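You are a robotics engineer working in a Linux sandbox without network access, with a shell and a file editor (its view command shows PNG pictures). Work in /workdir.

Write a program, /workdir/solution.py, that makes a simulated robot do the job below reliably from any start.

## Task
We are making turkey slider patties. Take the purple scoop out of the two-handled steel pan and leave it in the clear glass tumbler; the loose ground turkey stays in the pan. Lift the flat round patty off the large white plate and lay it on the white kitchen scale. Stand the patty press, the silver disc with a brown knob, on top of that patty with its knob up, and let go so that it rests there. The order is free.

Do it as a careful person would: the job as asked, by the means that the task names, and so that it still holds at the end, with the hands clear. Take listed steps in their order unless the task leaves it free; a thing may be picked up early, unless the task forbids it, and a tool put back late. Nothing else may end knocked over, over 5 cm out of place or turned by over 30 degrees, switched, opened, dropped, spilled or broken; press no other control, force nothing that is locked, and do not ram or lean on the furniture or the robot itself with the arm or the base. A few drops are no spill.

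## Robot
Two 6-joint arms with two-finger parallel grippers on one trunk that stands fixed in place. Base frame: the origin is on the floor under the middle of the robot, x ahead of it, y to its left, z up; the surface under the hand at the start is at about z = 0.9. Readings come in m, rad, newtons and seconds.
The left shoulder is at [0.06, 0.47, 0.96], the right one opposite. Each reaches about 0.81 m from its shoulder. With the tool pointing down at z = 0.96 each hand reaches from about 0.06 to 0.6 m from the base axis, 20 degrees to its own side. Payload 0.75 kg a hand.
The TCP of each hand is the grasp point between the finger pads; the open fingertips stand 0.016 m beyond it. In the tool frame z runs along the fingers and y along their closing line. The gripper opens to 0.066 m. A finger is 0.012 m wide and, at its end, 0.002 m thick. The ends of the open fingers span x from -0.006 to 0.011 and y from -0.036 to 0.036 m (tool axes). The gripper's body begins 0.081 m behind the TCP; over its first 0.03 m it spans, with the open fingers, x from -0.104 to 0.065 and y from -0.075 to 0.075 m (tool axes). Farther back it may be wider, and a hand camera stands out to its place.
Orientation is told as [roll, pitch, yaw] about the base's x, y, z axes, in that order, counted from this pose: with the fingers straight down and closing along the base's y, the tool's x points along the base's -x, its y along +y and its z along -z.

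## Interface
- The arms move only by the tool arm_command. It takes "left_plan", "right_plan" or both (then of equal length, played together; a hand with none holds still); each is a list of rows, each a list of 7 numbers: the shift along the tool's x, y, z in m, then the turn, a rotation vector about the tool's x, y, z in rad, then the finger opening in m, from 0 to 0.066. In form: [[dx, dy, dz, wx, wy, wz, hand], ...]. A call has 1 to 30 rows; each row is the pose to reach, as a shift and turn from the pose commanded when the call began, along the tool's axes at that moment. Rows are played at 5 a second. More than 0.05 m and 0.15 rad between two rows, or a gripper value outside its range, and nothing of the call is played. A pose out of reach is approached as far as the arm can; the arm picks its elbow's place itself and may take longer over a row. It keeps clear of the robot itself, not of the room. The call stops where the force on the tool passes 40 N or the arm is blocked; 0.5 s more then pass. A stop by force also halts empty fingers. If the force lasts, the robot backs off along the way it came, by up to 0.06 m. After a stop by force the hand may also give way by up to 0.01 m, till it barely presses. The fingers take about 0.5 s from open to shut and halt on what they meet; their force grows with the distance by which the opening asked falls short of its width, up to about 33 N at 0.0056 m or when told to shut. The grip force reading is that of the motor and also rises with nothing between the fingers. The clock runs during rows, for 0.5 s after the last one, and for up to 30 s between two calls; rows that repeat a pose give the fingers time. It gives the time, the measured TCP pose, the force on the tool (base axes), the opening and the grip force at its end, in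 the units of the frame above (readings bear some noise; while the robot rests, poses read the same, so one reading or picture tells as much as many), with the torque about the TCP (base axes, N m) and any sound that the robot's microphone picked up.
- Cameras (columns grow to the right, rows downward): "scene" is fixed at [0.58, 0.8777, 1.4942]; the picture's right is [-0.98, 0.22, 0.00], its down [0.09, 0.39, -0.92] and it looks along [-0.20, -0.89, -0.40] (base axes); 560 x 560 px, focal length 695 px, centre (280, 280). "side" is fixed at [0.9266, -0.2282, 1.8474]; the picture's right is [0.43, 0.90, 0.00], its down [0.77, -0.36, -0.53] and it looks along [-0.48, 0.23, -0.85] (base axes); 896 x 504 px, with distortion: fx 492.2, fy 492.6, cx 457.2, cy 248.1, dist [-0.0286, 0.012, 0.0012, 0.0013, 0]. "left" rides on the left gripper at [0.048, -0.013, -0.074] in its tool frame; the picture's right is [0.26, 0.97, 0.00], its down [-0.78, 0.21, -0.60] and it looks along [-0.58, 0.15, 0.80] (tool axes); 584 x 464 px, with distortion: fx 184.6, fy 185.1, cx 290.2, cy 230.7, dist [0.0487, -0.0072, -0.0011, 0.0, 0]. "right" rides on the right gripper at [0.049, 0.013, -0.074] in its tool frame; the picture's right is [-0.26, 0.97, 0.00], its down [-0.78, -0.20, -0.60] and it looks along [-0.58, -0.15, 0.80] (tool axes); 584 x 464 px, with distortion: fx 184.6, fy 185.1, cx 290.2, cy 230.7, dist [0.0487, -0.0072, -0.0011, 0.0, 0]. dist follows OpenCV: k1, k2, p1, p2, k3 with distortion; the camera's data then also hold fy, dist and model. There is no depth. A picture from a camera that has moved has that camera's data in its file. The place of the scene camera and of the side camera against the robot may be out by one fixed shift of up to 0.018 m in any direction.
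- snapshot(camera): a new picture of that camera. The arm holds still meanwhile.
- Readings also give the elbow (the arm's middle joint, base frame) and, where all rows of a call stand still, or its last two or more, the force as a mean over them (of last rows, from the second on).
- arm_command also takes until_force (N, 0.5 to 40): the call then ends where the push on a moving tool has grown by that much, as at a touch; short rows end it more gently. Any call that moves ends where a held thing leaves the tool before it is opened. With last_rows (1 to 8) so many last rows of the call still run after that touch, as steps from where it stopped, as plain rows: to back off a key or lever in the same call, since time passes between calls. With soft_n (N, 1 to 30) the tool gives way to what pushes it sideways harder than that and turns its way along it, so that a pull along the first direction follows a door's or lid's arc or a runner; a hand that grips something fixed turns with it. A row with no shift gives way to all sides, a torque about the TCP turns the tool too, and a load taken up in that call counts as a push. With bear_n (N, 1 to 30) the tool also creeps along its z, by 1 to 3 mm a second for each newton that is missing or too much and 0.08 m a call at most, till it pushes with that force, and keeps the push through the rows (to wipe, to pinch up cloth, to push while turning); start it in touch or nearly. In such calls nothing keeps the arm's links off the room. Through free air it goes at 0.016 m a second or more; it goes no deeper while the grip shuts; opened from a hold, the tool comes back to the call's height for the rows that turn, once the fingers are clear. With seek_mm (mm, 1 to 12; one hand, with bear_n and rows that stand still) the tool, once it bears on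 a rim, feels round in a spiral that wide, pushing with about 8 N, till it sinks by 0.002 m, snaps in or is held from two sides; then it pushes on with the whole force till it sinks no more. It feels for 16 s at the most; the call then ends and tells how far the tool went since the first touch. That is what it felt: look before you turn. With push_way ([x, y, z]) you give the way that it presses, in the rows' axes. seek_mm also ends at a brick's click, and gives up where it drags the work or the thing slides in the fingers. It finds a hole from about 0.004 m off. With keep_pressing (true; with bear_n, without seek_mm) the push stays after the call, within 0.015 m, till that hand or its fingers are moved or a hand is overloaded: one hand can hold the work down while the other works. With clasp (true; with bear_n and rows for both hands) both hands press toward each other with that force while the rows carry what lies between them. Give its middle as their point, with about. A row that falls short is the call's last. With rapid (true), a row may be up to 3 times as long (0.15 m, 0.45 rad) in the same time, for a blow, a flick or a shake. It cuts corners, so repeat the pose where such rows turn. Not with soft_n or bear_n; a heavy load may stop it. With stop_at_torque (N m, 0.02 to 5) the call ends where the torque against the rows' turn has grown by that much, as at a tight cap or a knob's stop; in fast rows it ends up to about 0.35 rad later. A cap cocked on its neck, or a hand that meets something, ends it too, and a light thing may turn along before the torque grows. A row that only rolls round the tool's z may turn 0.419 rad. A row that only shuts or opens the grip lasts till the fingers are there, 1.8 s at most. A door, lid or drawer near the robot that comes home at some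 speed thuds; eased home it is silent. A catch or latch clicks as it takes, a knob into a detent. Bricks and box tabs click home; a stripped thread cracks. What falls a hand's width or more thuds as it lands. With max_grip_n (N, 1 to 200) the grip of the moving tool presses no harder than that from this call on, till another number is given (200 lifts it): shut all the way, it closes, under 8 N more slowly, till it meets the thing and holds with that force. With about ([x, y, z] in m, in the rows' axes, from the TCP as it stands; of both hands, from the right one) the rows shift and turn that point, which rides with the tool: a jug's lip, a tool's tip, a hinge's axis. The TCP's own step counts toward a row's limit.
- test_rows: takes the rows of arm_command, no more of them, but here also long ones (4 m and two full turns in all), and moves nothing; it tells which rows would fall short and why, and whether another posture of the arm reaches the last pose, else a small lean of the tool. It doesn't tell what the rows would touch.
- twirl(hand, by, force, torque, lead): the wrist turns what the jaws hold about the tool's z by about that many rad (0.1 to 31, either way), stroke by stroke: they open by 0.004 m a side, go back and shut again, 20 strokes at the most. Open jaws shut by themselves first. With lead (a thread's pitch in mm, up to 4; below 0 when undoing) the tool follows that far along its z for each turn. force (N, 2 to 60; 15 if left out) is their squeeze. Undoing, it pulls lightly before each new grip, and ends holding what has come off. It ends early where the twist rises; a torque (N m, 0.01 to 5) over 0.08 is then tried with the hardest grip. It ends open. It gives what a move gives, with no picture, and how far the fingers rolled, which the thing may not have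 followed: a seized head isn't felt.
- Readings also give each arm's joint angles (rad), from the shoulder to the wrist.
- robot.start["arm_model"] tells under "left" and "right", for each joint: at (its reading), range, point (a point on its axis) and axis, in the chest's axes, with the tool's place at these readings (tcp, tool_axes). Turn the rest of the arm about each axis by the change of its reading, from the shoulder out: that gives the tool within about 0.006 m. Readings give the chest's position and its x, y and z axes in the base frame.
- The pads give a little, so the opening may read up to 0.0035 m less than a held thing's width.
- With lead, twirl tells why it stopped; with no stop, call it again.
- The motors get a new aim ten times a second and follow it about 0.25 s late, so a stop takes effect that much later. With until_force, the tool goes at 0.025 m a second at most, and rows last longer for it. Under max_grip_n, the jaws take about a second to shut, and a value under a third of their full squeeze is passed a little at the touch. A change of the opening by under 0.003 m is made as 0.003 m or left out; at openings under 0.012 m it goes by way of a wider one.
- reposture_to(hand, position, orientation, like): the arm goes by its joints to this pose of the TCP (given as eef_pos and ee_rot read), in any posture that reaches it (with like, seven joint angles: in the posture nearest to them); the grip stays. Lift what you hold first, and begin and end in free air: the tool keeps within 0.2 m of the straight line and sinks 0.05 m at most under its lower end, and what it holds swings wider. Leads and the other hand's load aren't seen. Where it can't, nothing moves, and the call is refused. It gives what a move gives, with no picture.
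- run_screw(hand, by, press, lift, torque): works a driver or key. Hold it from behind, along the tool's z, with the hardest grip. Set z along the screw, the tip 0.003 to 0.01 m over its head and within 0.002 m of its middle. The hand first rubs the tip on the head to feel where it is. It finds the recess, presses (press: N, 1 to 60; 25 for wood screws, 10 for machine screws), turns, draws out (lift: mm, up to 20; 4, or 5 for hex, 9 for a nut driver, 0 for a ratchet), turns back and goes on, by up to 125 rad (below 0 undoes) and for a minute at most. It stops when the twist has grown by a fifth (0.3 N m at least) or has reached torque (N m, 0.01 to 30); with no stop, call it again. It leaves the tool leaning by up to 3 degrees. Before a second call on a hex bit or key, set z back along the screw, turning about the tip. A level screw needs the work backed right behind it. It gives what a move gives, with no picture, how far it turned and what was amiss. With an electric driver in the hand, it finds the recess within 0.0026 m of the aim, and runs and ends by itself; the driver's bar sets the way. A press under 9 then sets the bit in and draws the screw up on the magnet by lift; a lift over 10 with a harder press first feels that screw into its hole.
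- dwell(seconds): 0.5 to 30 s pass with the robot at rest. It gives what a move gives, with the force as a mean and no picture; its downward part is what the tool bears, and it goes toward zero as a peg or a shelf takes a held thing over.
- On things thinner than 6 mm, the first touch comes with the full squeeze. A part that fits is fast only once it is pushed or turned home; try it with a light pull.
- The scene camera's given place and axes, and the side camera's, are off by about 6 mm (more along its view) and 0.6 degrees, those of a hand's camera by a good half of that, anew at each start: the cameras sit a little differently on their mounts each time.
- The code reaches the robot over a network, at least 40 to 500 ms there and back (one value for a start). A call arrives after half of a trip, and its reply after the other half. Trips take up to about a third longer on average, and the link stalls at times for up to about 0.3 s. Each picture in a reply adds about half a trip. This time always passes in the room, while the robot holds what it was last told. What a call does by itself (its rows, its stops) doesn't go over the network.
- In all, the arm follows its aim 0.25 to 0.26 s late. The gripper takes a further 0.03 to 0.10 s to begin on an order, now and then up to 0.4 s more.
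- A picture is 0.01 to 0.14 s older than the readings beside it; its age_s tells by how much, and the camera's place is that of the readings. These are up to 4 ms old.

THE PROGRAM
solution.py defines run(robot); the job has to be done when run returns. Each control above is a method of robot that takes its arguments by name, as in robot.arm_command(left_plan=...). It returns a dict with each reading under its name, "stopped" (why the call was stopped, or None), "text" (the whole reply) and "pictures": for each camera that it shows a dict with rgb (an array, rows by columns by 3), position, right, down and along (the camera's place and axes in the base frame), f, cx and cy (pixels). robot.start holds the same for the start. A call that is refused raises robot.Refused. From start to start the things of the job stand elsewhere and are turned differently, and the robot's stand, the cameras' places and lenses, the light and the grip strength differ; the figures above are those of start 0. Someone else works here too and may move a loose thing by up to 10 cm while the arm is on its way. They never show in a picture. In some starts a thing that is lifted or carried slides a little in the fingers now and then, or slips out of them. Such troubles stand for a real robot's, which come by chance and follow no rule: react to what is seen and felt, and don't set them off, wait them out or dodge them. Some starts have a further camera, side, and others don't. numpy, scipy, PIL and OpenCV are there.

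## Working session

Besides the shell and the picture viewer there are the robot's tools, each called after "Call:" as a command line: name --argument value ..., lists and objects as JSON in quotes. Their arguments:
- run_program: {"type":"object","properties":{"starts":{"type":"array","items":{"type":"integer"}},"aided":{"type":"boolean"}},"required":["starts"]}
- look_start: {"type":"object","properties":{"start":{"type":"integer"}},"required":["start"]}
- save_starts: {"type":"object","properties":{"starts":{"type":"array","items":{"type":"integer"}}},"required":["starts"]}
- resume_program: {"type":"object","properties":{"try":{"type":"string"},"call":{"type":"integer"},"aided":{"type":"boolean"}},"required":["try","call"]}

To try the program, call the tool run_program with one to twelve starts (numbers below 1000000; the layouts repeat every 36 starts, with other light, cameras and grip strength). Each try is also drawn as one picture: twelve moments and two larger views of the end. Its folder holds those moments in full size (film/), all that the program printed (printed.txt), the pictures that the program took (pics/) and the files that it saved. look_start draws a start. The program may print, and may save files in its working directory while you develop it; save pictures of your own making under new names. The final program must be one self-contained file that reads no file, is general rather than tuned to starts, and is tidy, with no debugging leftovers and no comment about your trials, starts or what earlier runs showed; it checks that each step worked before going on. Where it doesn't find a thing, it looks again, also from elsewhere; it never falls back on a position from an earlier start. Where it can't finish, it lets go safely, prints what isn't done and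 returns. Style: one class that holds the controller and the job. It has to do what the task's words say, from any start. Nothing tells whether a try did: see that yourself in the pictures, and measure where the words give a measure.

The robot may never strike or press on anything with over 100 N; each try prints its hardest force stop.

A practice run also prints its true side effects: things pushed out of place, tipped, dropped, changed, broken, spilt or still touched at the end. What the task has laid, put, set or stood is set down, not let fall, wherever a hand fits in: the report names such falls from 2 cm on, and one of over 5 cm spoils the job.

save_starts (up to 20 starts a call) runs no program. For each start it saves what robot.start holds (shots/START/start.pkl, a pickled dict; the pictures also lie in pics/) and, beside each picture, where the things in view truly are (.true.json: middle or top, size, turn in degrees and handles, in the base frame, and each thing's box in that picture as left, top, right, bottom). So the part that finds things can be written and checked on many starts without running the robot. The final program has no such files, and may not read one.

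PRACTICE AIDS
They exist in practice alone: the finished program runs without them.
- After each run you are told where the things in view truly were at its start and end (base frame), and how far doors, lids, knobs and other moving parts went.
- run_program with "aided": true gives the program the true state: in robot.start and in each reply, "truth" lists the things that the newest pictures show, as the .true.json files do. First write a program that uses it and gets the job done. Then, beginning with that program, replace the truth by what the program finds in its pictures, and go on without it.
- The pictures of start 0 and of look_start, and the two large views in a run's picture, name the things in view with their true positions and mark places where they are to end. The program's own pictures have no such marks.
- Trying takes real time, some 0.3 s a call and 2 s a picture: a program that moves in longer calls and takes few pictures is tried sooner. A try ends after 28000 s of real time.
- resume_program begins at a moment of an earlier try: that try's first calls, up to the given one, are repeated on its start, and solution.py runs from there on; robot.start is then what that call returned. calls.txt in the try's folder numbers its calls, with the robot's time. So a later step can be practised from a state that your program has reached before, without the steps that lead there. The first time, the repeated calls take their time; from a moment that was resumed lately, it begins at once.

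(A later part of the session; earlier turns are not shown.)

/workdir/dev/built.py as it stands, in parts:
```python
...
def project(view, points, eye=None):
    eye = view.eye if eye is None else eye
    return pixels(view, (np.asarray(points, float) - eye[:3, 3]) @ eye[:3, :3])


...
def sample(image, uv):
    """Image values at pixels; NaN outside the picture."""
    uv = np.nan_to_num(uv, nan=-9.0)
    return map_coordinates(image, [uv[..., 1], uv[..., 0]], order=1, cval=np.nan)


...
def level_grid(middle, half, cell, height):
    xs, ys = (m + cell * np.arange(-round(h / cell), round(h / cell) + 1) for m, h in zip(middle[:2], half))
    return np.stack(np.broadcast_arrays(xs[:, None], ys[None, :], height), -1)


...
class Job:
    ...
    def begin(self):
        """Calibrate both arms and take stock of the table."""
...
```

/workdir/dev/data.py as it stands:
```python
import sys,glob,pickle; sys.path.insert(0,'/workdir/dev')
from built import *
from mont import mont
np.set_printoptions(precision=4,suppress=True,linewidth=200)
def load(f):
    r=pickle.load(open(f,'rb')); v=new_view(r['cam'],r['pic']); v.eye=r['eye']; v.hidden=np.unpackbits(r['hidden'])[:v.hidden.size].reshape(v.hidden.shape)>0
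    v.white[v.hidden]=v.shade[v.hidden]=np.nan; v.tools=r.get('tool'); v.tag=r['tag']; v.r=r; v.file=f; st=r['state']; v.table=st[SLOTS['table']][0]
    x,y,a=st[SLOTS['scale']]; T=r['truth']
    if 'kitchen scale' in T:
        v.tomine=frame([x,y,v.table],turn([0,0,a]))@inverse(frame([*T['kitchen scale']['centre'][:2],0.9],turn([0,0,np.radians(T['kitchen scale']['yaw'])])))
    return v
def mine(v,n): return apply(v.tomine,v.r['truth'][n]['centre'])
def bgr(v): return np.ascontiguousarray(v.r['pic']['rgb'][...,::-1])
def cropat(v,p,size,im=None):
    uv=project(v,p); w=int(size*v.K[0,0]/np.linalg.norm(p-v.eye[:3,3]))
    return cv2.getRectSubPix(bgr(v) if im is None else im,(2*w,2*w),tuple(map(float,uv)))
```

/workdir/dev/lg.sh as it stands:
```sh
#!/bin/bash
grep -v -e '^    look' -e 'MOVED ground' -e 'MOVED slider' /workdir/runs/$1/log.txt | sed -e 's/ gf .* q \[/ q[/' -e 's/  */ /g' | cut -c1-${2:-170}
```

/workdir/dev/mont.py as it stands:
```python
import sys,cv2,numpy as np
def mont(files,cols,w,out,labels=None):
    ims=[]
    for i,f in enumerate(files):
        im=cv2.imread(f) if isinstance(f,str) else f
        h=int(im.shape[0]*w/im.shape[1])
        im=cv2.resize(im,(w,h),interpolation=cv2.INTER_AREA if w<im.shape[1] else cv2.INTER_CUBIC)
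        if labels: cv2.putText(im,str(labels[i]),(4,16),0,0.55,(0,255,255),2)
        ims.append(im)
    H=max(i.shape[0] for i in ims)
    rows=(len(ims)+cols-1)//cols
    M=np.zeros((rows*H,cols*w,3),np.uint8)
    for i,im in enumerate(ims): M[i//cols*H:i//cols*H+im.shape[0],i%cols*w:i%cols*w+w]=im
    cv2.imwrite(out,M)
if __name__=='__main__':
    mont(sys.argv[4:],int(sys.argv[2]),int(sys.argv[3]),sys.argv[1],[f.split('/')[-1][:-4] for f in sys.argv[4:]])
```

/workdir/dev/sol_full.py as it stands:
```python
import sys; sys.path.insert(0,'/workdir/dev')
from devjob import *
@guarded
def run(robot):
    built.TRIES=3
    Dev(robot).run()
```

View /workdir/pics/a.png

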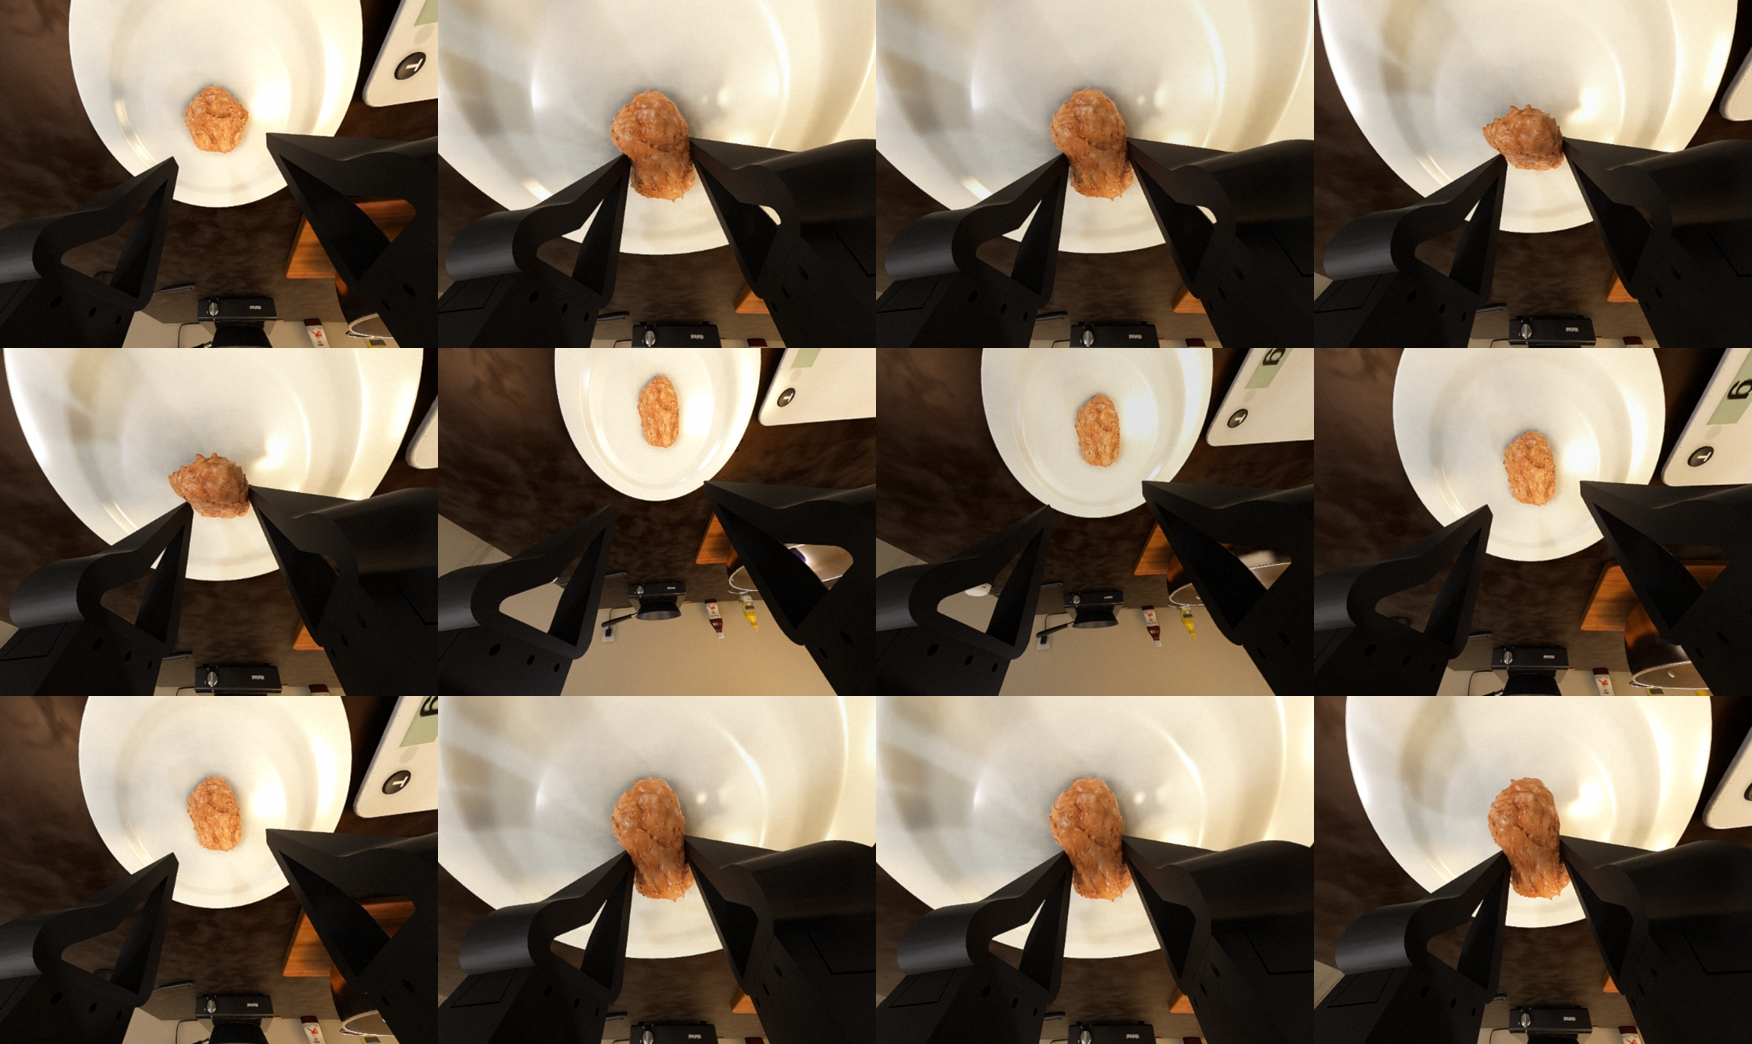

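```bash
cd /workdir; cp dev/sol_full.py solution.py
```

```text
(no output)
```

Call:
run_program --starts '[41,42,63,44,50,52,56,65]' --aided true

```text
start 41: the program ran to its end; ended at 805 s after 401 calls; force stops 0; side effects: none; picture: runs/030_start41/film.png
truly, at the start (base frame, m): purple portion scoop middle [0.654, -0.023, 0.984], turned 45.0 degrees; tumbler middle [0.495, 0.22, 0.946], turned -24.0 degrees; turkey patty middle [0.45, -0.28, 0.915]; kitchen scale pan top [0.37, -0.012, 0.918], turned 0.0 degrees; patty press middle [0.332, 0.236, 0.937], turned 160.0 degrees; kitchen scale middle [0.37, -0.03, 0.909], turned 0.0 degrees; kitchen scale tare button middle [0.425, -0.116, 0.919], slid to -0.0 (shut 0.0, open 0.002); white patty plate middle [0.45, -0.28, 0.912], turned -90.0 degrees
truly, at the end (base frame, m): purple portion scoop middle [0.477, 0.203, 0.976], turned 44.0 degrees; tumbler middle [0.495, 0.22, 0.946], turned -24.0 degrees; turkey patty middle [0.374, -0.012, 0.927]; kitchen scale pan top [0.37, -0.012, 0.918], turned 0.0 degrees; patty press middle [0.373, -0.011, 0.974], turned 148.0 degrees; white patty plate middle [0.45, -0.28, 0.912], turned -90.0 degrees
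truly, parts that move: kitchen scale tare button slides from 0 (shut) to 2 (open) mm: -0 at the start, -0 to -0 on the way, -0 at the end

start 42: the program ran to its end; ended at 429 s after 201 calls; force stops 0; side effects: none; picture: runs/030_start42/film.png
truly, at the start (base frame, m): purple portion scoop middle [0.654, -0.023, 0.984], turned 45.0 degrees; tumbler middle [0.502, 0.279, 0.946], turned -112.0 degrees; turkey patty middle [0.45, -0.28, 0.915]; kitchen scale pan top [0.37, -0.012, 0.918], turned 0.0 degrees; patty press middle [0.299, 0.247, 0.937], turned -69.0 degrees; kitchen scale middle [0.37, -0.03, 0.909], turned 0.0 degrees; kitchen scale tare button middle [0.425, -0.116, 0.919], slid to -0.0 (shut 0.0, open 0.002); white patty plate middle [0.45, -0.28, 0.912], turned -90.0 degrees
truly, at the end (base frame, m): purple portion scoop middle [0.504, 0.304, 0.976], turned -100.0 degrees; tumbler middle [0.502, 0.279, 0.946], turned -112.0 degrees; turkey patty middle [0.364, -0.019, 0.926]; kitchen scale pan top [0.37, -0.012, 0.918], turned 0.0 degrees; patty press middle [0.365, -0.02, 0.972], turned -84.0 degrees; white patty plate middle [0.45, -0.28, 0.912], turned -90.0 degrees
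truly, parts that move: kitchen scale tare button slides from 0 (shut) to 2 (open) mm: -0 at the start, -0 to -0 on the way, -0 at the end

start 63: the program ran to its end; ended at 413 s after 182 calls; force stops 0; side effects: none; picture: runs/030_start63/film.png
truly, at the start (base frame, m): purple portion scoop middle [0.704, -0.173, 0.984], turned 45.0 degrees; tumbler middle [0.435, 0.008, 0.946], turned -52.0 degrees; turkey patty middle [0.5, -0.43, 0.915]; kitchen scale pan top [0.42, -0.162, 0.918], turned 0.0 degrees; patty press middle [0.404, 0.149, 0.937], turned -28.0 degrees; kitchen scale middle [0.42, -0.18, 0.909], turned 0.0 degrees; kitchen scale tare button middle [0.475, -0.266, 0.919], slid to -0.0 (shut 0.0, open 0.002); white patty plate middle [0.5, -0.43, 0.912], turned -90.0 degrees
truly, at the end (base frame, m): purple portion scoop middle [0.416, -0.007, 0.977], turned 32.0 degrees; tumbler middle [0.435, 0.008, 0.946], turned -52.0 degrees; turkey patty middle [0.421, -0.162, 0.926]; kitchen scale pan top [0.42, -0.162, 0.918], turned 0.0 degrees; patty press middle [0.42, -0.153, 0.972], turned -2.0 degrees; white patty plate middle [0.5, -0.43, 0.912], turned -90.0 degrees
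truly, parts that move: kitchen scale tare button slides from 0 (shut) to 2 (open) mm: -0 at the start, -0 to -0 on the way, -0 at the end

start 44: the program ran to its end; ended at 464 s after 201 calls; force stops 0; side effects: none; picture: runs/030_start44/film.png
truly, at the start (base frame, m): purple portion scoop middle [0.654, -0.023, 0.984], turned 45.0 degrees; tumbler middle [0.463, 0.269, 0.946], turned 81.0 degrees; turkey patty middle [0.45, -0.28, 0.915]; kitchen scale pan top [0.37, -0.012, 0.918], turned 0.0 degrees; patty press middle [0.303, 0.299, 0.937], turned 91.0 degrees; kitchen scale middle [0.37, -0.03, 0.909], turned 0.0 degrees; kitchen scale tare button middle [0.425, -0.116, 0.919], slid to -0.0 (shut 0.0, open 0.002); white patty plate middle [0.45, -0.28, 0.912], turned -90.0 degrees
truly, at the end (base frame, m): purple portion scoop middle [0.47, 0.245, 0.976], turned 104.0 degrees; tumbler middle [0.463, 0.269, 0.946], turned 81.0 degrees; turkey patty middle [0.371, -0.009, 0.925]; kitchen scale pan top [0.37, -0.012, 0.918], turned 0.0 degrees; patty press middle [0.373, -0.013, 0.971], turned 69.0 degrees; white patty plate middle [0.45, -0.28, 0.912], turned -90.0 degrees
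truly, parts that move: kitchen scale tare button slides from 0 (shut) to 2 (open) mm: -0 at the start, -0 to -0 on the way, -0 at the end

start 50: the program ran to its end; ended at 657 s after 311 calls; force stops 0; side effects: none; picture: runs/030_start50/film.png
truly, at the start (base frame, m): purple portion scoop middle [0.654, -0.023, 0.984], turned 45.0 degrees; tumbler middle [0.465, 0.282, 0.946], turned 145.0 degrees; turkey patty middle [0.45, -0.28, 0.915]; kitchen scale pan top [0.37, -0.012, 0.918], turned 0.0 degrees; patty press middle [0.298, 0.207, 0.937], turned 0.0 degrees; white patty plate middle [0.45, -0.28, 0.912], turned -90.0 degrees; kitchen scale tare button middle [0.425, -0.116, 0.919], slid to -0.0 (shut 0.0, open 0.002)
truly, at the end (base frame, m): purple portion scoop middle [0.535, 0.086, 0.908], turned 81.0 degrees; tumbler middle [0.442, 0.201, 0.946], turned 145.0 degrees; turkey patty middle [0.366, -0.02, 0.926]; kitchen scale pan top [0.37, -0.012, 0.918], turned 0.0 degrees; patty press middle [0.364, -0.023, 0.972], turned -10.0 degrees; white patty plate middle [0.45, -0.28, 0.912], turned -90.0 degrees
truly, parts that move: kitchen scale tare button slides from 0 (shut) to 2 (open) mm: -0 at the start, -0 to -0 on the way, -0 at the end

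start 52: the program ran to its end; ended at 414 s after 175 calls; force stops 0; side effects: none; picture: runs/030_start52/film.png
truly, at the start (base frame, m): purple portion scoop middle [0.654, -0.023, 0.984], turned 45.0 degrees; tumbler middle [0.467, 0.223, 0.946], turned -18.0 degrees; turkey patty middle [0.45, -0.28, 0.915]; kitchen scale pan top [0.37, -0.012, 0.918], turned 0.0 degrees; patty press middle [0.291, 0.245, 0.937], turned -159.0 degrees; kitchen scale middle [0.37, -0.03, 0.909], turned 0.0 degrees; kitchen scale tare button middle [0.425, -0.116, 0.919], slid to -0.0 (shut 0.0, open 0.002); white patty plate middle [0.45, -0.28, 0.912], turned -90.0 degrees
truly, at the end (base frame, m): purple portion scoop middle [0.448, 0.206, 0.976], turned 42.0 degrees; tumbler middle [0.467, 0.223, 0.946], turned -18.0 degrees; turkey patty middle [0.372, -0.007, 0.926]; kitchen scale pan top [0.37, -0.012, 0.918], turned 0.0 degrees; patty press middle [0.373, -0.006, 0.972], turned -172.0 degrees; white patty plate middle [0.45, -0.28, 0.912], turned -90.0 degrees
truly, parts that move: kitchen scale tare button slides from 0 (shut) to 2 (open) mm: -0 at the start, -0 to -0 on the way, -0 at the end

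start 56: the program ran to its end; ended at 342 s after 172 calls; force stops 0; side effects: none; picture: runs/030_start56/film.png
truly, at the start (base frame, m): purple portion scoop middle [0.654, -0.123, 0.984], turned 45.0 degrees; tumbler middle [0.534, 0.174, 0.946], turned -25.0 degrees; turkey patty middle [0.45, -0.38, 0.915]; kitchen scale pan top [0.37, -0.112, 0.918], turned 0.0 degrees; patty press middle [0.299, 0.115, 0.937], turned 85.0 degrees; kitchen scale middle [0.37, -0.13, 0.909], turned 0.0 degrees; kitchen scale tare button middle [0.425, -0.216, 0.919], slid to -0.0 (shut 0.0, open 0.002); white patty plate middle [0.45, -0.38, 0.912], turned -90.0 degrees
truly, at the end (base frame, m): purple portion scoop middle [0.512, 0.162, 0.976], turned 30.0 degrees; tumbler middle [0.534, 0.174, 0.946], turned -25.0 degrees; turkey patty middle [0.37, -0.112, 0.926]; kitchen scale pan top [0.37, -0.112, 0.918], turned 0.0 degrees; patty press middle [0.368, -0.119, 0.972], turned 66.0 degrees; white patty plate middle [0.45, -0.38, 0.912], turned -90.0 degrees
truly, parts that move: kitchen scale tare button slides from 0 (shut) to 2 (open) mm: -0 at the start, -0 to -0 on the way, -0 at the end

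start 65: the program ran to its end; ended at 517 s after 228 calls; force stops 0; side effects: none; picture: runs/030_start65/film.png
truly, at the start (base frame, m): purple portion scoop middle [0.654, -0.023, 0.984], turned 45.0 degrees; tumbler middle [0.487, 0.246, 0.946], turned 69.0 degrees; turkey patty middle [0.45, -0.28, 0.915]; kitchen scale pan top [0.37, -0.012, 0.918], turned 0.0 degrees; patty press middle [0.288, 0.286, 0.937], turned -172.0 degrees; kitchen scale middle [0.37, -0.03, 0.909], turned 0.0 degrees; kitchen scale tare button middle [0.425, -0.116, 0.919], slid to -0.0 (shut 0.0, open 0.002); white patty plate middle [0.45, -0.28, 0.912], turned -90.0 degrees
truly, at the end (base frame, m): purple portion scoop middle [0.498, 0.268, 0.976], turned -119.0 degrees; tumbler middle [0.487, 0.246, 0.946], turned 69.0 degrees; turkey patty middle [0.373, -0.011, 0.926]; kitchen scale pan top [0.37, -0.012, 0.918], turned 0.0 degrees; patty press middle [0.374, -0.01, 0.972], turned 178.0 degrees; white patty plate middle [0.45, -0.28, 0.912], turned -90.0 degrees
truly, parts that move: kitchen scale tare button slides from 0 (shut) to 2 (open) mm: -0 at the start, -0 to -0 on the way, -0 at the end
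```

```bash
cd /workdir; for s in 41 42 63 44 50 52 56 65; do echo "== $s: $(ls runs/030_start$s/pics | grep -c side.png) side"; dev/lg.sh 030_start$s 150 | grep -E 'MOVED|STOP|SHORT|SOUND|^[a-z_]+:|Done|Not done|meeting|Trace' | grep -v 'turkey patty' | head -24; done
```

```text
== 41: 15 side
lay_patty: the patty is not to be seen
lay_patty: the patty is not to be seen
lay_patty: the patty is no longer where it was
 MOVED patty press [0.332, 0.236, 0.937] -> [0.335, 0.185, 0.938] 0 call 178 tools [array([0.34, 0.3 , 1.07]), array([ 0.27, -0.55, 1.2 ])]
stand_press: the patty is not on the scale
stand_press: the patty is not on the scale
stand_press: the patty is not on the scale
 MOVED purple portion scoop [0.476, 0.201, 0.982] -> [0.477, 0.203, 0.976] 54 call 259 tools [array([0.27, 0.55, 1.2 ]), array([0.46, 0.18, 1.05])]
 STOP stopped in row 2 (right hand): the held thing left the tool; the commanded pose is now the [array([-0.36, -0.47, 1.54, -0.04, 1.89, -0.07]), arr
lay_patty: the patty is not in the right hand
lay_patty: the patty is not in the right hand
 STOP stopped in row 1 (right hand): the held thing left the tool; the commanded pose is now the [array([-0.35, -0.46, 1.54, -0.05, 1.89, -0.06]), arr
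Done.
== 42: 10 side
 STOP stopped in row 2 (right hand): the held thing left the tool; the commanded pose is now the [array([-0.39, -0.48, 1.54, 0.04, 1.86, -0.03]), arra
 meeting [ 0.3839 -0.08 1.098 ] [ 0.7718 0.4456 -0.4536] 21.1s
 MOVED purple portion scoop [0.504, 0.293, 0.993] -> [0.504, 0.304, 0.976] 54 call 163 tools [array([0.51, 0.3 , 1.02]), array([ 0.27, -0.55, 1.2 ])]
Done.
== 63: 9 side
 STOP stopped in row 2 (right hand): the held thing left the tool; the commanded pose is now the [array([-0.36, -0.46, 1.54, -0.03, 1.88, -0.08]), arr
 MOVED purple portion scoop [0.418, -0.004, 0.988] -> [0.416, -0.007, 0.977] 55 call 144 tools [array([0.27, 0.55, 1.2 ]), array([ 0.41, -0.01, 1.05])
Done.
== 44: 10 side
 STOP stopped in row 3 (right hand): the held thing left the tool; the commanded pose is now the [array([-0.39, -0.46, 1.53, 0.05, 1.9 , -0.05]), arra
 meeting [0.3477 0.08 1.1016] [ 0.4456 0.7718 -0.4536] 21.5s
 MOVED purple portion scoop [0.467, 0.259, 0.993] -> [0.47, 0.245, 0.976] 54 call 163 tools [array([0.47, 0.26, 1.03]), array([ 0.27, -0.55, 1.2 ])]
Done.
== 50: 23 side
 STOP stopped in row 2 (right hand): the held thing left the tool; the commanded pose is now the [array([-0.37, -0.46, 1.55, 0.01, 1.81, -0.05]), arra
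 MOVED tumbler [0.465, 0.282, 0.946] -> [0.442, 0.201, 0.946] 0 call 105 tools [array([0.44, 0.35, 1.08]), array([ 0.27, -0.55, 1.2 ])]
 STOP stopped in row 7 (right hand): the held thing left the tool; the commanded pose is now the [array([-0.37, -0.46, 1.54, 0.02, 1.82, -0.06]), arra
move_scoop: the scoop is not in the right hand
move_scoop: the scoop is out of reach
move_scoop: the scoop is out of reach
move_scoop: the scoop is out of reach
move_scoop: the scoop is out of reach
move_scoop: the scoop is out of reach
move_scoop: the scoop is out of reach
move_scoop: the scoop is out of reach
move_scoop: the scoop is out of reach
Not done: the scoop is not in the tumbler
== 52: 8 side
 STOP stopped in row 2 (right hand): the held thing left the tool; the commanded pose is now the [array([-0.4 , -0.47, 1.55, 0.07, 1.85, -0.11]), arra
 MOVED purple portion scoop [0.446, 0.205, 0.982] -> [0.448, 0.206, 0.976] 54 call 146 tools [array([0.27, 0.55, 1.2 ]), array([0.43, 0.19, 1.04])]
Done.
== 56: 8 side
 MOVED purple portion scoop [0.512, 0.164, 0.982] -> [0.512, 0.162, 0.976] 54 call 143 tools [array([0.27, 0.55, 1.2 ]), array([0.49, 0.15, 1.04])]
Done.
== 65: 11 side
 STOP stopped in row 2 (right hand): the held thing left the tool; the commanded pose is now the [array([-0.4 , -0.49, 1.55, 0.1 , 1.83, -0.08]), arra
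 MOVED patty press [0.288, 0.286, 0.937] -> [0.302, 0.202, 0.938] 0 call 73 tools [array([0.29, 0.35, 1.07]), array([ 0.26, -0.55, 1.21])]
 meeting [ 0.3679 -0.08 1.097 ] [ 0.7718 0.4456 -0.4536] 21.7s
 MOVED purple portion scoop [0.491, 0.259, 0.993] -> [0.498, 0.268, 0.976] 54 call 191 tools [array([0.5 , 0.26, 1.02]), array([ 0.27, -0.55, 1.2 ])]
Done.
```

```bash
cd /workdir; dev/lg.sh 030_start41 150 | sed -n 1,60p; cat dev/sn.py
```

```text
MARK mark_01_begin.pkl 0 t 0.0
STEP begin
 spot pan n=16 half 0.6 -> [0.7565 0.0492 0.8994] z[0. 0. 1.] (0.3s)
 spot scoop n=16 half 0.6 -> [ 0.6608 -0.0262 0.987 ] z[ 0.42 0.45 -0.79] miss [2.3 0.4 3.7] (2.6s)
 spot tumbler n=16 half 0.6 -> [0.5005 0.2192 0.9454] z[0. 0. 1.] miss [0.3 2.4 0. ] (1.3s)
 spot press n=16 half 0.6 -> [0.3365 0.2352 0.9369] z[0. 0. 1.] miss [-0.8 1.9 0.5] (5.1s)
 spot patty n=16 half 0.6 -> [ 0.5006 -0.1207 0.9084] z[0. 0. 1.] miss [ 46.8 162.4 -6. ] (0.2s)
 -> True
MARK mark_02_lay_patty.pkl 42 t 92.5
STEP lay_patty
 spot patty n=1 half 0.12 -> None (0.1s)
 spot patty n=8 half 0.6 -> [ 0.4889 -0.1105 0.9083] z[0. 0. 1.] miss [ 35.2 172.4 -6. ] (0.0s)
 spot patty n=1 half 0.12 -> None (0.1s)
 spot patty n=10 half 0.6 -> [ 0.6303 -0.0799 0.9082] z[0. 0. 1.] miss [176.5 203.3 -6. ] (0.1s)
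 spot patty n=1 half 0.12 -> None (0.1s)
lay_patty: the patty is not to be seen
 -> None
STEP recover
 -> None
MARK mark_03_lay_patty.pkl 95 t 218.8
STEP lay_patty
 spot patty n=1 half 0.12 -> None (0.2s)
 spot patty n=8 half 0.6 -> [ 0.4894 -0.1094 0.9082] z[0. 0. 1.] miss [ 35.7 173.7 -6. ] (0.0s)
 spot patty n=1 half 0.12 -> None (0.1s)
 spot patty n=10 half 0.6 -> [ 0.6304 -0.0796 0.9081] z[0. 0. 1.] miss [176.5 203.7 -6. ] (0.1s)
 spot patty n=1 half 0.12 -> None (0.1s)
lay_patty: the patty is not to be seen
 -> None
STEP recover
 -> None
MARK mark_04_lay_patty.pkl 148 t 333.5
STEP lay_patty
 spot patty n=1 half 0.12 -> None (0.1s)
 spot patty n=8 half 0.6 -> [ 0.3614 -0.1719 0.9081] z[0. 0. 1.] miss [-92.3 111.2 -6. ] (0.1s)
 spot patty n=1 half 0.12 -> [ 0.3711 -0.1658 0.9082] z[0. 0. 1.] miss [-82.6 117.4 -6. ] (0.0s)
 travel r t=375.0 [ 0.3719 -0.1664 1.0087] err [ 0.1 -1.3 -1.5] [-0.1 -0. -0.1] gap 0.066 q[0.77 0.26 1.39 0.02 1.5 0.02]
lay_patty: the patty is no longer where it was
 -> None
STEP recover
 -> None
STEP recover
 -> None
MARK mark_05_stand_press.pkl 174 t 375.0
STEP stand_press
 MOVED patty press [0.332, 0.236, 0.937] -> [0.335, 0.185, 0.938] 0 call 178 tools [array([0.34, 0.3 , 1.07]), array([ 0.27, -0.55, 1.2 ])]
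 spot press n=3 half 0.12 -> [0.3405 0.1822 0.9388] z[0. 0. 1.] miss [0.1 0. 1.5] (0.4s)
 spot press n=3 half 0.12 -> [0.3405 0.1832 0.9386] z[0. 0. 1.] miss [-0. 1. 1.5] (0.3s)
 spot patty n=1 half 0.12 -> [ 0.3772 -0.1635 0.9081] z[0. 0. 1.] miss [-76.7 119.7 -6. ] (0.0s)
stand_press: the patty is not on the scale
 -> None
STEP recover
 -> None
MARK mark_06_stand_press.pkl 191 t 415.1
STEP stand_press
 spot press n=3 half 0.12 -> [0.3405 0.1832 0.9385] z[0. 0. 1.] miss [-0.1 1. 1.5] (0.3s)
 spot patty n=1 half 0.12 -> [ 0.453 -0.2826 0.914 ] z[0. 0. 1.] miss [-1. 0.7 0. ] (0.1s)
 spot patty n=1 half 0.12 -> [ 0.4538 -0.2842 0.914 ] z[0. 0. 1.] miss [-0.2 -1. 0. ] (0.0s)
stand_press: the patty is not on the scale
 -> None
STEP recover
from data import *
run=sys.argv[1]; what=sys.argv[2]; size=float(sys.argv[3]); ims=[]
for n in sys.argv[4:]:
    v=load(glob.glob(f'runs/{run}*/snap{int(n):03d}_*.pkl')[0] if '_' not in run else glob.glob(f'runs/{run}/snap{int(n):03d}_*.pkl')[0])
    if what=='all': im=bgr(v)
    else:
        name={'press':'patty press','tumbler':'tumbler','scoop':'purple portion scoop','patty':'turkey patty'}[what]
        im=cropat(v,mine(v,name),size)
    im=cv2.resize(im,(int(400*im.shape[1]/im.shape[0]),400),interpolation=cv2.INTER_CUBIC) if what!='all' else cv2.resize(im,(504,400))
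    cv2.putText(im,f'{n} {v.name}',(4,16),0,0.55,(0,255,0),1); ims.append(im)
k=3 if what=='all' else 4
while len(ims)%k: ims.append(ims[0]*0)
cv2.imwrite('pics/sn.png',np.vstack([np.hstack(ims[i:i+k]) for i in range(0,len(ims),k)]))
```

```bash
cd /workdir; dev/lg.sh 030_start50 170 | sed -n '/move_scoop/,$p' | head -50
```

```text
MARK mark_06_move_scoop.pkl 101 t 236.8
STEP move_scoop
 MOVED tumbler [0.465, 0.282, 0.946] -> [0.442, 0.201, 0.946] 0 call 105 tools [array([0.44, 0.35, 1.08]), array([ 0.27, -0.55, 1.2 ])]
 spot tumbler n=5 half 0.12 -> [0.435 0.2068 0.9461] z[0. 0. 1.] miss [-0.6 2.3 0. ] (0.1s)
 spot tumbler n=5 half 0.12 -> [0.435 0.2058 0.9461] z[0. 0. 1.] miss [-0.6 1.4 0. ] (0.1s)
 spot scoop n=5 half 0.12 -> [ 0.6523 -0.0198 0.9854] z[ 0.45 0.42 -0.79] miss [ 3.4 -1.4 1.3] (0.9s)
 grip r t=298.8 [ 0.5825 -0.0985 1.135 ] gap 0.056 q[0.62 0.58 0.67 0. 1.08 0.03]
 travel r t=301.3 [ 0.5832 -0.085 1.0694] err [ 0.4 -0.9 -11.1] [-0.8 1.2 0.2] gap 0.056 q[ 0.6 0.44 1.23 0.24 0.46 -0.21]
 glide r t=304.0 [ 0.6093 -0.0605 1.0592] err [ 0.4 -0. 2.7] [-0.2 -0.4 -0. ] gap 0.056 q[ 0.61 0.58 1.04 0.21 0.48 -0.18]
 glide r t=306.1 [ 0.6232 -0.0472 1.0509] err [0.6 0.2 1.2] [-0.2 0. -0.1] gap 0.056 q[ 0.62 0.67 0.91 0.19 0.52 -0.16]
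 grip r t=307.8 [ 0.6232 -0.0465 1.051 ] gap 0.0262 q[ 0.62 0.67 0.91 0.2 0.51 -0.15]
 holds right scoop True 0.0262 [ 0.6532 -0.0161 0.9856] z[ 0.44 0.43 -0.79] miss [4.3 1.3 1.4]
 glide r t=310.4 [ 0.6095 -0.0602 1.0839] err [ 0.9 0.7 -5.9] [-0.1 0.4 0.2] gap 0.0262 q[ 0.61 0.58 0.95 0.2 0.57 -0.16]
 holds right scoop True 0.0262 [ 0.6294 -0.0386 1.1024] z[ 0.5 0.48 -0.72] miss [3.3 1.9 2.3]
 STOP stopped in row 7 (right hand): the held thing left the tool; the commanded pose is now the [array([-0.37, -0.46, 1.54, 0.02, 1.82, -0.06]), array([ 0.71, 0.36, 1.04
 holds right scoop False 0.0 [0.5485 0.0305 1.1583] z[ 0.44 0.65 -0.62] miss [ 19.2 -59.4 250.2]
 travel r t=317.7 [ 0.5168 -0.0169 1.2118] err [ 109.4 -118.4 97. ] [ -2.6 1.1 -19. ] gap 0.0 q[ 0.71 0.36 1.04 0.5 0.51 -0.49]
move_scoop: the scoop is not in the right hand
 -> None
STEP recover
 holds right scoop False 0.0 [0.5485 0.0305 1.1583] z[ 0.44 0.65 -0.62] miss [ 19.2 -59.4 250.2]
 grip r t=319.5 [ 0.5173 -0.0171 1.2123] gap 0.0658 q[ 0.71 0.36 1.05 0.5 0.51 -0.49]
 -> None
MARK mark_07_move_scoop.pkl 142 t 321.2
STEP move_scoop
 spot tumbler n=5 half 0.12 -> [0.435 0.2058 0.9462] z[0. 0. 1.] miss [-0.7 1.4 0. ] (0.1s)
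 spot scoop n=5 half 0.12 -> [0.529 0.0875 0.9075] z[0.15 0.99 0.08] miss [-0.3 -2.4 -0.7] (0.3s)
 spot scoop n=5 half 0.12 -> [0.5301 0.0895 0.9094] z[0.15 0.98 0.11] miss [ 0.8 -0.4 1.2] (0.6s)
move_scoop: the scoop is out of reach
 -> None
STEP recover
 -> None
MARK mark_08_move_scoop.pkl 169 t 372.5
STEP move_scoop
 spot tumbler n=5 half 0.12 -> [0.435 0.2058 0.9462] z[0. 0. 1.] miss [-0.7 1.4 0. ] (0.1s)
 spot scoop n=5 half 0.12 -> [0.5302 0.0895 0.9095] z[0.15 0.98 0.11] miss [ 0.9 -0.4 1.2] (0.5s)
move_scoop: the scoop is out of reach
 -> None
STEP recover
 -> None
STEP recover
 -> None
MARK mark_09_lay_patty.pkl 187 t 405.3
STEP lay_patty
 -> True
MARK mark_10_stand_press.pkl 187 t 405.3
STEP stand_press
 spot press n=3 half 0.12 -> [ 0.3597 -0.0193 0.9739] z[0. 0. 1.] miss [0.8 0.7 1.5] (0.3s)
 -> True
MARK mark_11_move_scoop.pkl 194 t 426.5
```

View /workdir/runs/030_start50/film.png

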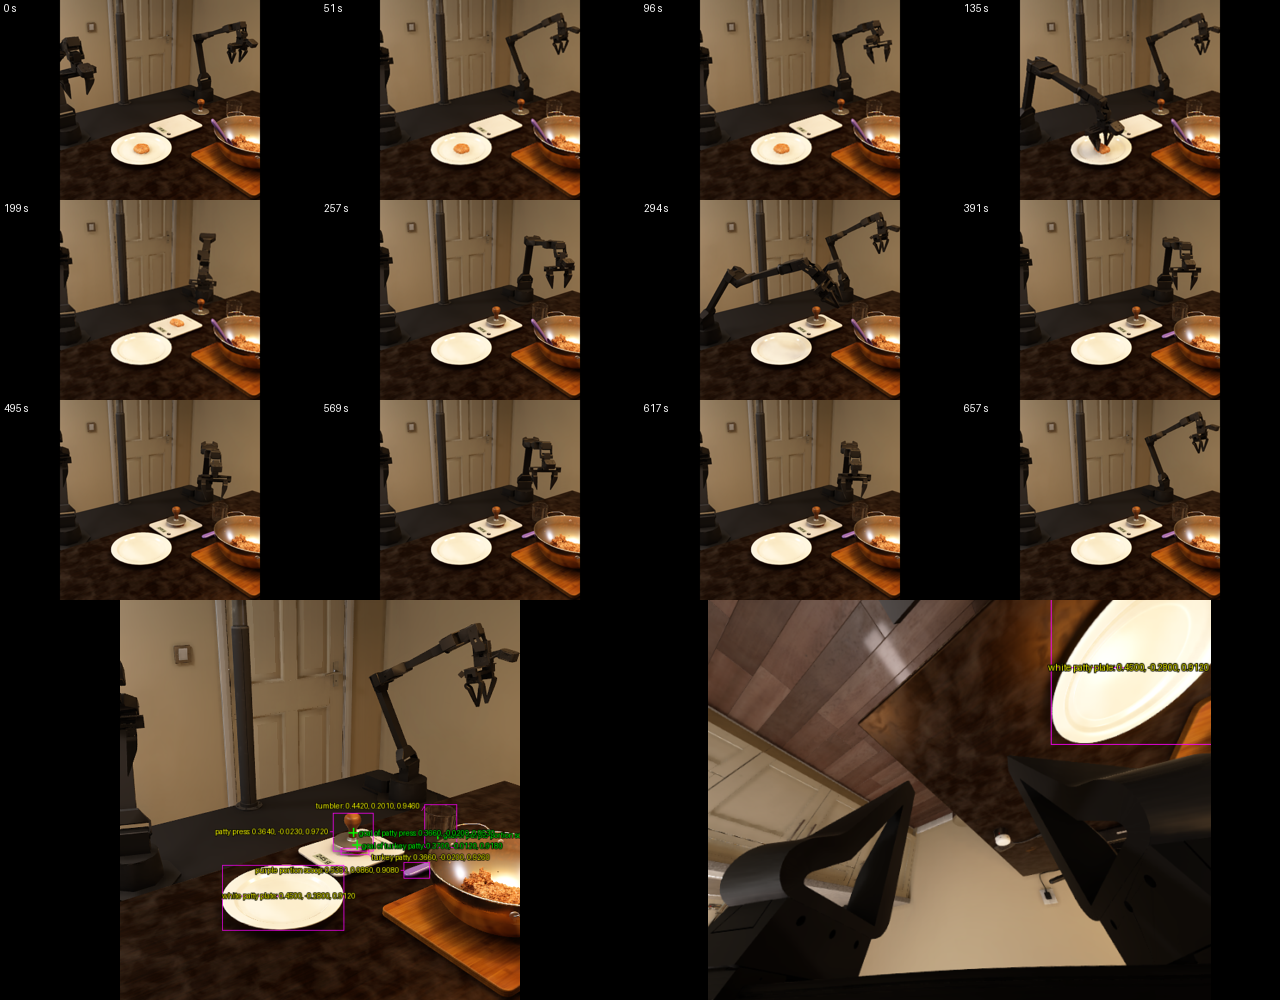

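```bash
cd /workdir; ls runs/030_start41/snap0{0,1,2}*.pkl | xargs -n1 basename | tr '\n' ' '; grep -n -B3 'spot scoop n=5 half 0.12 -> \[0.53' runs/030_start50/log.txt | head -8;  cat dev/data.py; PYTHONPATH=$PYTHONPATH:dev python dev/sn.py 030_start41 all 0 1 2 17 18 19 20; cp pics/sn.png pics/a.png
```

```text
snap000_right_begin.pkl snap001_right_begin.pkl snap002_right_begin.pkl snap003_right_begin.pkl snap004_right_begin.pkl snap005_right_begin.pkl snap006_right_begin.pkl snap007_right_begin.pkl snap008_left_begin.pkl snap009_left_begin.pkl snap010_left_begin.pkl snap011_left_begin.pkl snap012_left_begin.pkl snap013_left_begin.pkl snap014_left_begin.pkl snap015_scene_begin.pkl snap016_side_begin.pkl snap017_right_lay_patty.pkl snap018_right_lay_patty.pkl snap019_right_lay_patty.pkl snap020_right_lay_patty.pkl snap021_left_lay_patty.pkl snap022_left_lay_patty.pkl snap023_left_lay_patty.pkl snap024_scene_lay_patty.pkl snap025_side_lay_patty.pkl snap026_right_lay_patty.pkl snap027_right_lay_patty.pkl snap028_right_lay_patty.pkl snap029_right_lay_patty.pkl 147-    look 64 left ['scale']
148-    look 65 scene ['scale', 'plate']
149-    look 66 side ['scale', 'plate']
150:   spot scoop n=5 half 0.12 -> [0.5301 0.0895 0.9094] z[0.15 0.98 0.11] miss [ 0.8 -0.4  1.2] (0.6s)
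--
165-    look 74 left ['scale']
166-    look 75 scene ['scale', 'plate']
167-    look 76 side ['scale', 'plate']
import sys,glob,pickle; sys.path.insert(0,'/workdir/dev')
from built import *
from mont import mont
np.set_printoptions(precision=4,suppress=True,linewidth=200)
def load(f):
    r=pickle.load(open(f,'rb')); v=new_view(r['cam'],r['pic']); v.eye=r['eye']; v.hidden=np.unpackbits(r['hidden'])[:v.hidden.size].reshape(v.hidden.shape)>0
    v.white[v.hidden]=v.shade[v.hidden]=np.nan; v.tools=r.get('tool'); v.tag=r['tag']; v.r=r; v.file=f; st=r['state']; v.table=st[SLOTS['table']][0]
    x,y,a=st[SLOTS['scale']]; T=r['truth']
    if 'kitchen scale' in T:
        v.tomine=frame([x,y,v.table],turn([0,0,a]))@inverse(frame([*T['kitchen scale']['centre'][:2],0.9],turn([0,0,np.radians(T['kitchen scale']['yaw'])])))
    return v
def mine(v,n): return apply(v.tomine,v.r['truth'][n]['centre'])
def bgr(v): return np.ascontiguousarray(v.r['pic']['rgb'][...,::-1])
def cropat(v,p,size,im=None):
    uv=project(v,p); w=int(size*v.K[0,0]/np.linalg.norm(p-v.eye[:3,3]))
    return cv2.getRectSubPix(bgr(v) if im is None else im,(2*w,2*w),tuple(map(float,uv)))
```

View /workdir/pics/a.png

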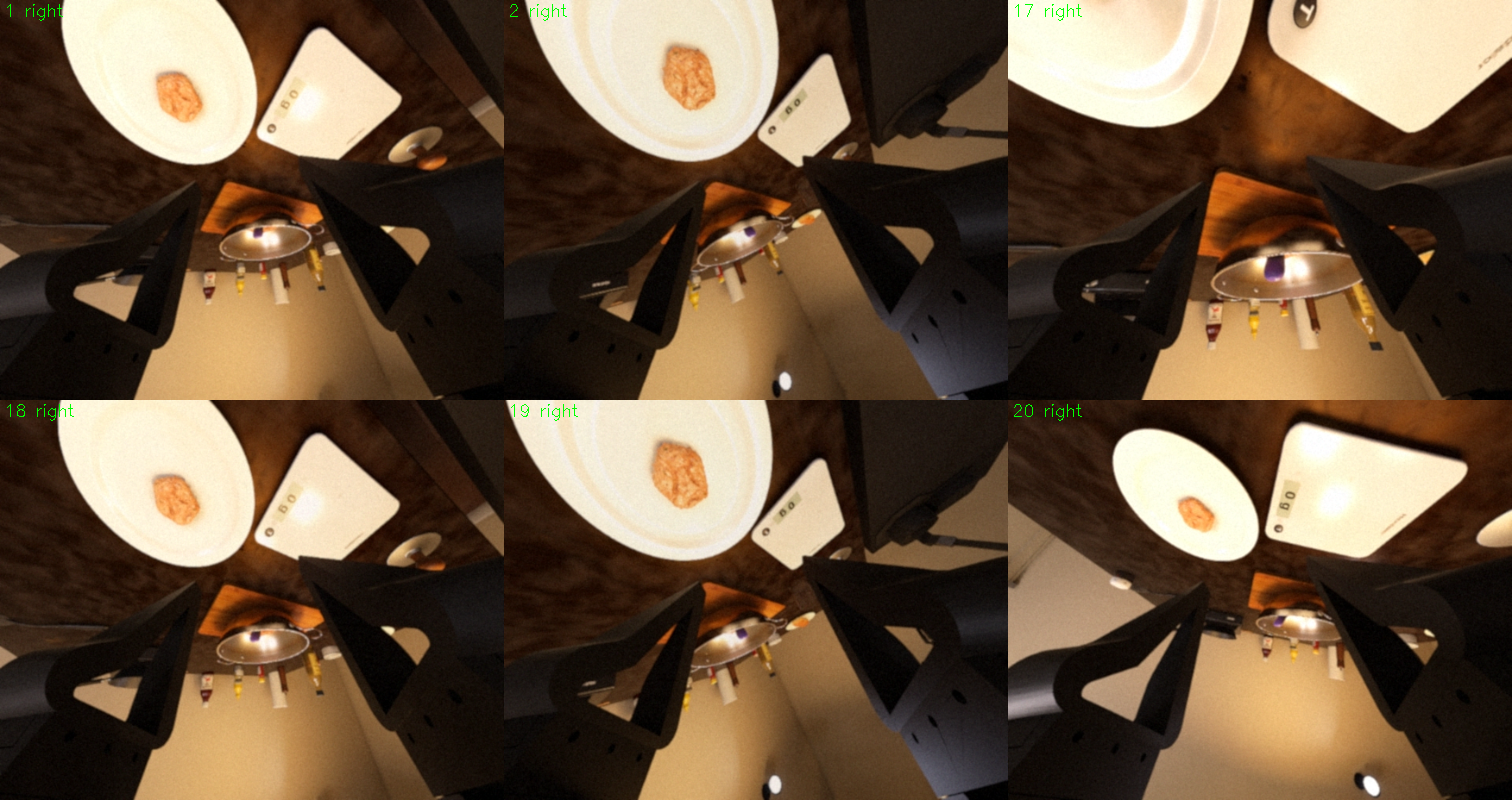

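```bash
cd /workdir; cat > dev/t_col.py <<'E'
from data import *
import collections,os
rows=collections.defaultdict(list)
for d in sorted(glob.glob('runs/02[4-7]*')+glob.glob('runs/030*')):
    for f in sorted(glob.glob(d+'/snap0[01]*begin.pkl')):
        try: v=load(f); p=mine(v,'turkey patty')
        except Exception as e: continue
        def col(p,r):
            g=level_grid(p,(r,r),0.003,p[2]); uv=project(v,g); h=sample(v.hidden.astype(float),uv)
            if not np.isfinite(h).all() or h.max()>0: return None
            return np.array([np.median(sample(v.rgb[...,k],uv)) for k in range(3)])
        c=col(p+[0,0,.008],0.015); w=col(p+[-0.06,0,-0.008],0.008); b=col(p+[0.19,0.17,0.0],0.008)
        if c is not None and w is not None: rows[(d[5:],v.name)].append(np.r_[c,w,b if b is not None else [np.nan]*3])
for k,r in rows.items():
    r=np.array(r); m=np.nanmedian(r,0)
    print(f'{k[0]:12s}{k[1]:6s}{len(r)} patty',m[:3].round(2),f'G/R {m[1]/m[0]:.2f} B/R {m[2]/m[0]:.2f}','plate',m[3:6].round(2),'board',m[6:].round(2))
E
PYTHONPATH=$PYTHONPATH:dev python dev/t_col.py 2>/dev/null | grep -v scene | head -50
```

```text
025_start0  right 6 patty [0.83 0.57 0.32] G/R 0.69 B/R 0.38 plate [0.87 0.87 0.83] board [0.59 0.29 0.06]
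025_start0  left  1 patty [0.99 0.72 0.45] G/R 0.72 B/R 0.45 plate [1.   1.   0.97] board [nan nan nan]
025_start0  side  1 patty [0.98 0.68 0.4 ] G/R 0.70 B/R 0.41 plate [1.   1.   0.96] board [0.67 0.34 0.08]
026_start1  right 6 patty [0.98 0.62 0.32] G/R 0.63 B/R 0.33 plate [1.   0.99 0.89] board [0.65 0.31 0.06]
026_start1  left  1 patty [0.89 0.63 0.4 ] G/R 0.71 B/R 0.45 plate [0.93 0.95 0.9 ] board [nan nan nan]
026_start1  side  1 patty [0.93 0.57 0.29] G/R 0.61 B/R 0.31 plate [1.   0.94 0.84] board [0.63 0.3  0.06]
026_start27 right 5 patty [0.93 0.64 0.35] G/R 0.68 B/R 0.37 plate [0.97 0.96 0.9 ] board [0.65 0.32 0.06]
026_start27 left  1 patty [0.86 0.57 0.33] G/R 0.67 B/R 0.38 plate [0.9  0.87 0.81] board [nan nan nan]
026_start27 side  1 patty [0.96 0.67 0.42] G/R 0.70 B/R 0.44 plate [1.   0.97 0.89] board [0.69 0.45 0.6 ]
026_start5  right 6 patty [0.92 0.67 0.4 ] G/R 0.73 B/R 0.43 plate [0.95 0.97 0.92] board [0.7  0.37 0.08]
026_start5  left  1 patty [0.99 0.69 0.42] G/R 0.70 B/R 0.42 plate [1.   0.98 0.89] board [nan nan nan]
026_start5  side  1 patty [0.85 0.61 0.37] G/R 0.72 B/R 0.43 plate [0.86 0.85 0.8 ] board [0.69 0.37 0.1 ]
026_start6  right 6 patty [0.99 0.68 0.36] G/R 0.69 B/R 0.36 plate [1.   1.   0.93] board [0.72 0.36 0.08]
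026_start6  left  1 patty [0.93 0.6  0.31] G/R 0.64 B/R 0.34 plate [0.99 0.92 0.8 ] board [nan nan nan]
026_start6  side  1 patty [0.96 0.59 0.28] G/R 0.61 B/R 0.29 plate [1.   0.93 0.79] board [0.68 0.32 0.06]
030_start41 right 6 patty [0.99 0.65 0.36] G/R 0.66 B/R 0.36 plate [1.   0.97 0.85] board [0.74 0.36 0.07]
030_start41 left  1 patty [0.99 0.67 0.38] G/R 0.68 B/R 0.38 plate [1.   1.   0.93] board [nan nan nan]
030_start41 side  1 patty [0.98 0.62 0.31] G/R 0.63 B/R 0.31 plate [1.   0.98 0.85] board [0.75 0.37 0.07]
030_start42 right 5 patty [0.96 0.58 0.28] G/R 0.60 B/R 0.29 plate [1.   0.97 0.84] board [0.64 0.3  0.06]
030_start42 left  1 patty [0.97 0.62 0.34] G/R 0.63 B/R 0.35 plate [1.   0.96 0.83] board [nan nan nan]
030_start42 side  1 patty [0.88 0.51 0.24] G/R 0.58 B/R 0.27 plate [0.95 0.87 0.73] board [0.62 0.3  0.07]
030_start44 right 6 patty [0.99 0.63 0.32] G/R 0.64 B/R 0.33 plate [1.   0.99 0.88] board [0.69 0.32 0.07]
030_start44 left  1 patty [0.89 0.58 0.32] G/R 0.65 B/R 0.36 plate [0.95 0.93 0.84] board [nan nan nan]
030_start44 side  1 patty [0.98 0.6  0.29] G/R 0.61 B/R 0.30 plate [1.   0.97 0.84] board [0.72 0.35 0.07]
030_start50 right 6 patty [0.99 0.73 0.39] G/R 0.74 B/R 0.40 plate [1.   1.   0.99] board [0.82 0.42 0.09]
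030_start50 left  1 patty [0.92 0.57 0.3 ] G/R 0.62 B/R 0.33 plate [0.98 0.91 0.79] board [nan nan nan]
030_start50 side  1 patty [0.97 0.65 0.37] G/R 0.67 B/R 0.38 plate [1.   0.98 0.88] board [0.42 0.23 0.28]
030_start52 right 6 patty [0.97 0.65 0.33] G/R 0.67 B/R 0.34 plate [1.   0.99 0.88] board [0.58 0.28 0.06]
030_start52 left  1 patty [0.9  0.57 0.29] G/R 0.63 B/R 0.32 plate [0.95 0.89 0.76] board [nan nan nan]
030_start52 side  1 patty [0.9  0.6  0.33] G/R 0.66 B/R 0.36 plate [0.94 0.89 0.78] board [0.49 0.32 0.17]
030_start56 right 6 patty [0.99 0.74 0.42] G/R 0.74 B/R 0.42 plate [1. 1. 1.] board [0.76 0.39 0.1 ]
030_start56 left  1 patty [0.99 0.75 0.49] G/R 0.75 B/R 0.49 plate [1. 1. 1.] board [nan nan nan]
030_start56 side  1 patty [0.97 0.69 0.42] G/R 0.72 B/R 0.43 plate [1.   1.   0.97] board [0.62 0.32 0.07]
030_start63 right 5 patty [0.99 0.66 0.35] G/R 0.67 B/R 0.36 plate [1.   1.   0.94] board [0.73 0.35 0.08]
030_start63 left  1 patty [0.99 0.78 0.43] G/R 0.78 B/R 0.44 plate [1. 1. 1.] board [nan nan nan]
030_start63 side  1 patty [0.89 0.59 0.32] G/R 0.66 B/R 0.36 plate [0.94 0.91 0.83] board [0.67 0.37 0.2 ]
030_start65 right 5 patty [0.9  0.63 0.37] G/R 0.70 B/R 0.41 plate [0.93 0.9  0.85] board [0.64 0.32 0.06]
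030_start65 left  1 patty [0.93 0.6  0.33] G/R 0.64 B/R 0.36 plate [0.99 0.95 0.84] board [nan nan nan]
030_start65 side  1 patty [0.92 0.59 0.31] G/R 0.63 B/R 0.34 plate [0.97 0.91 0.78] board [0.79 0.57 0.4 ]
```

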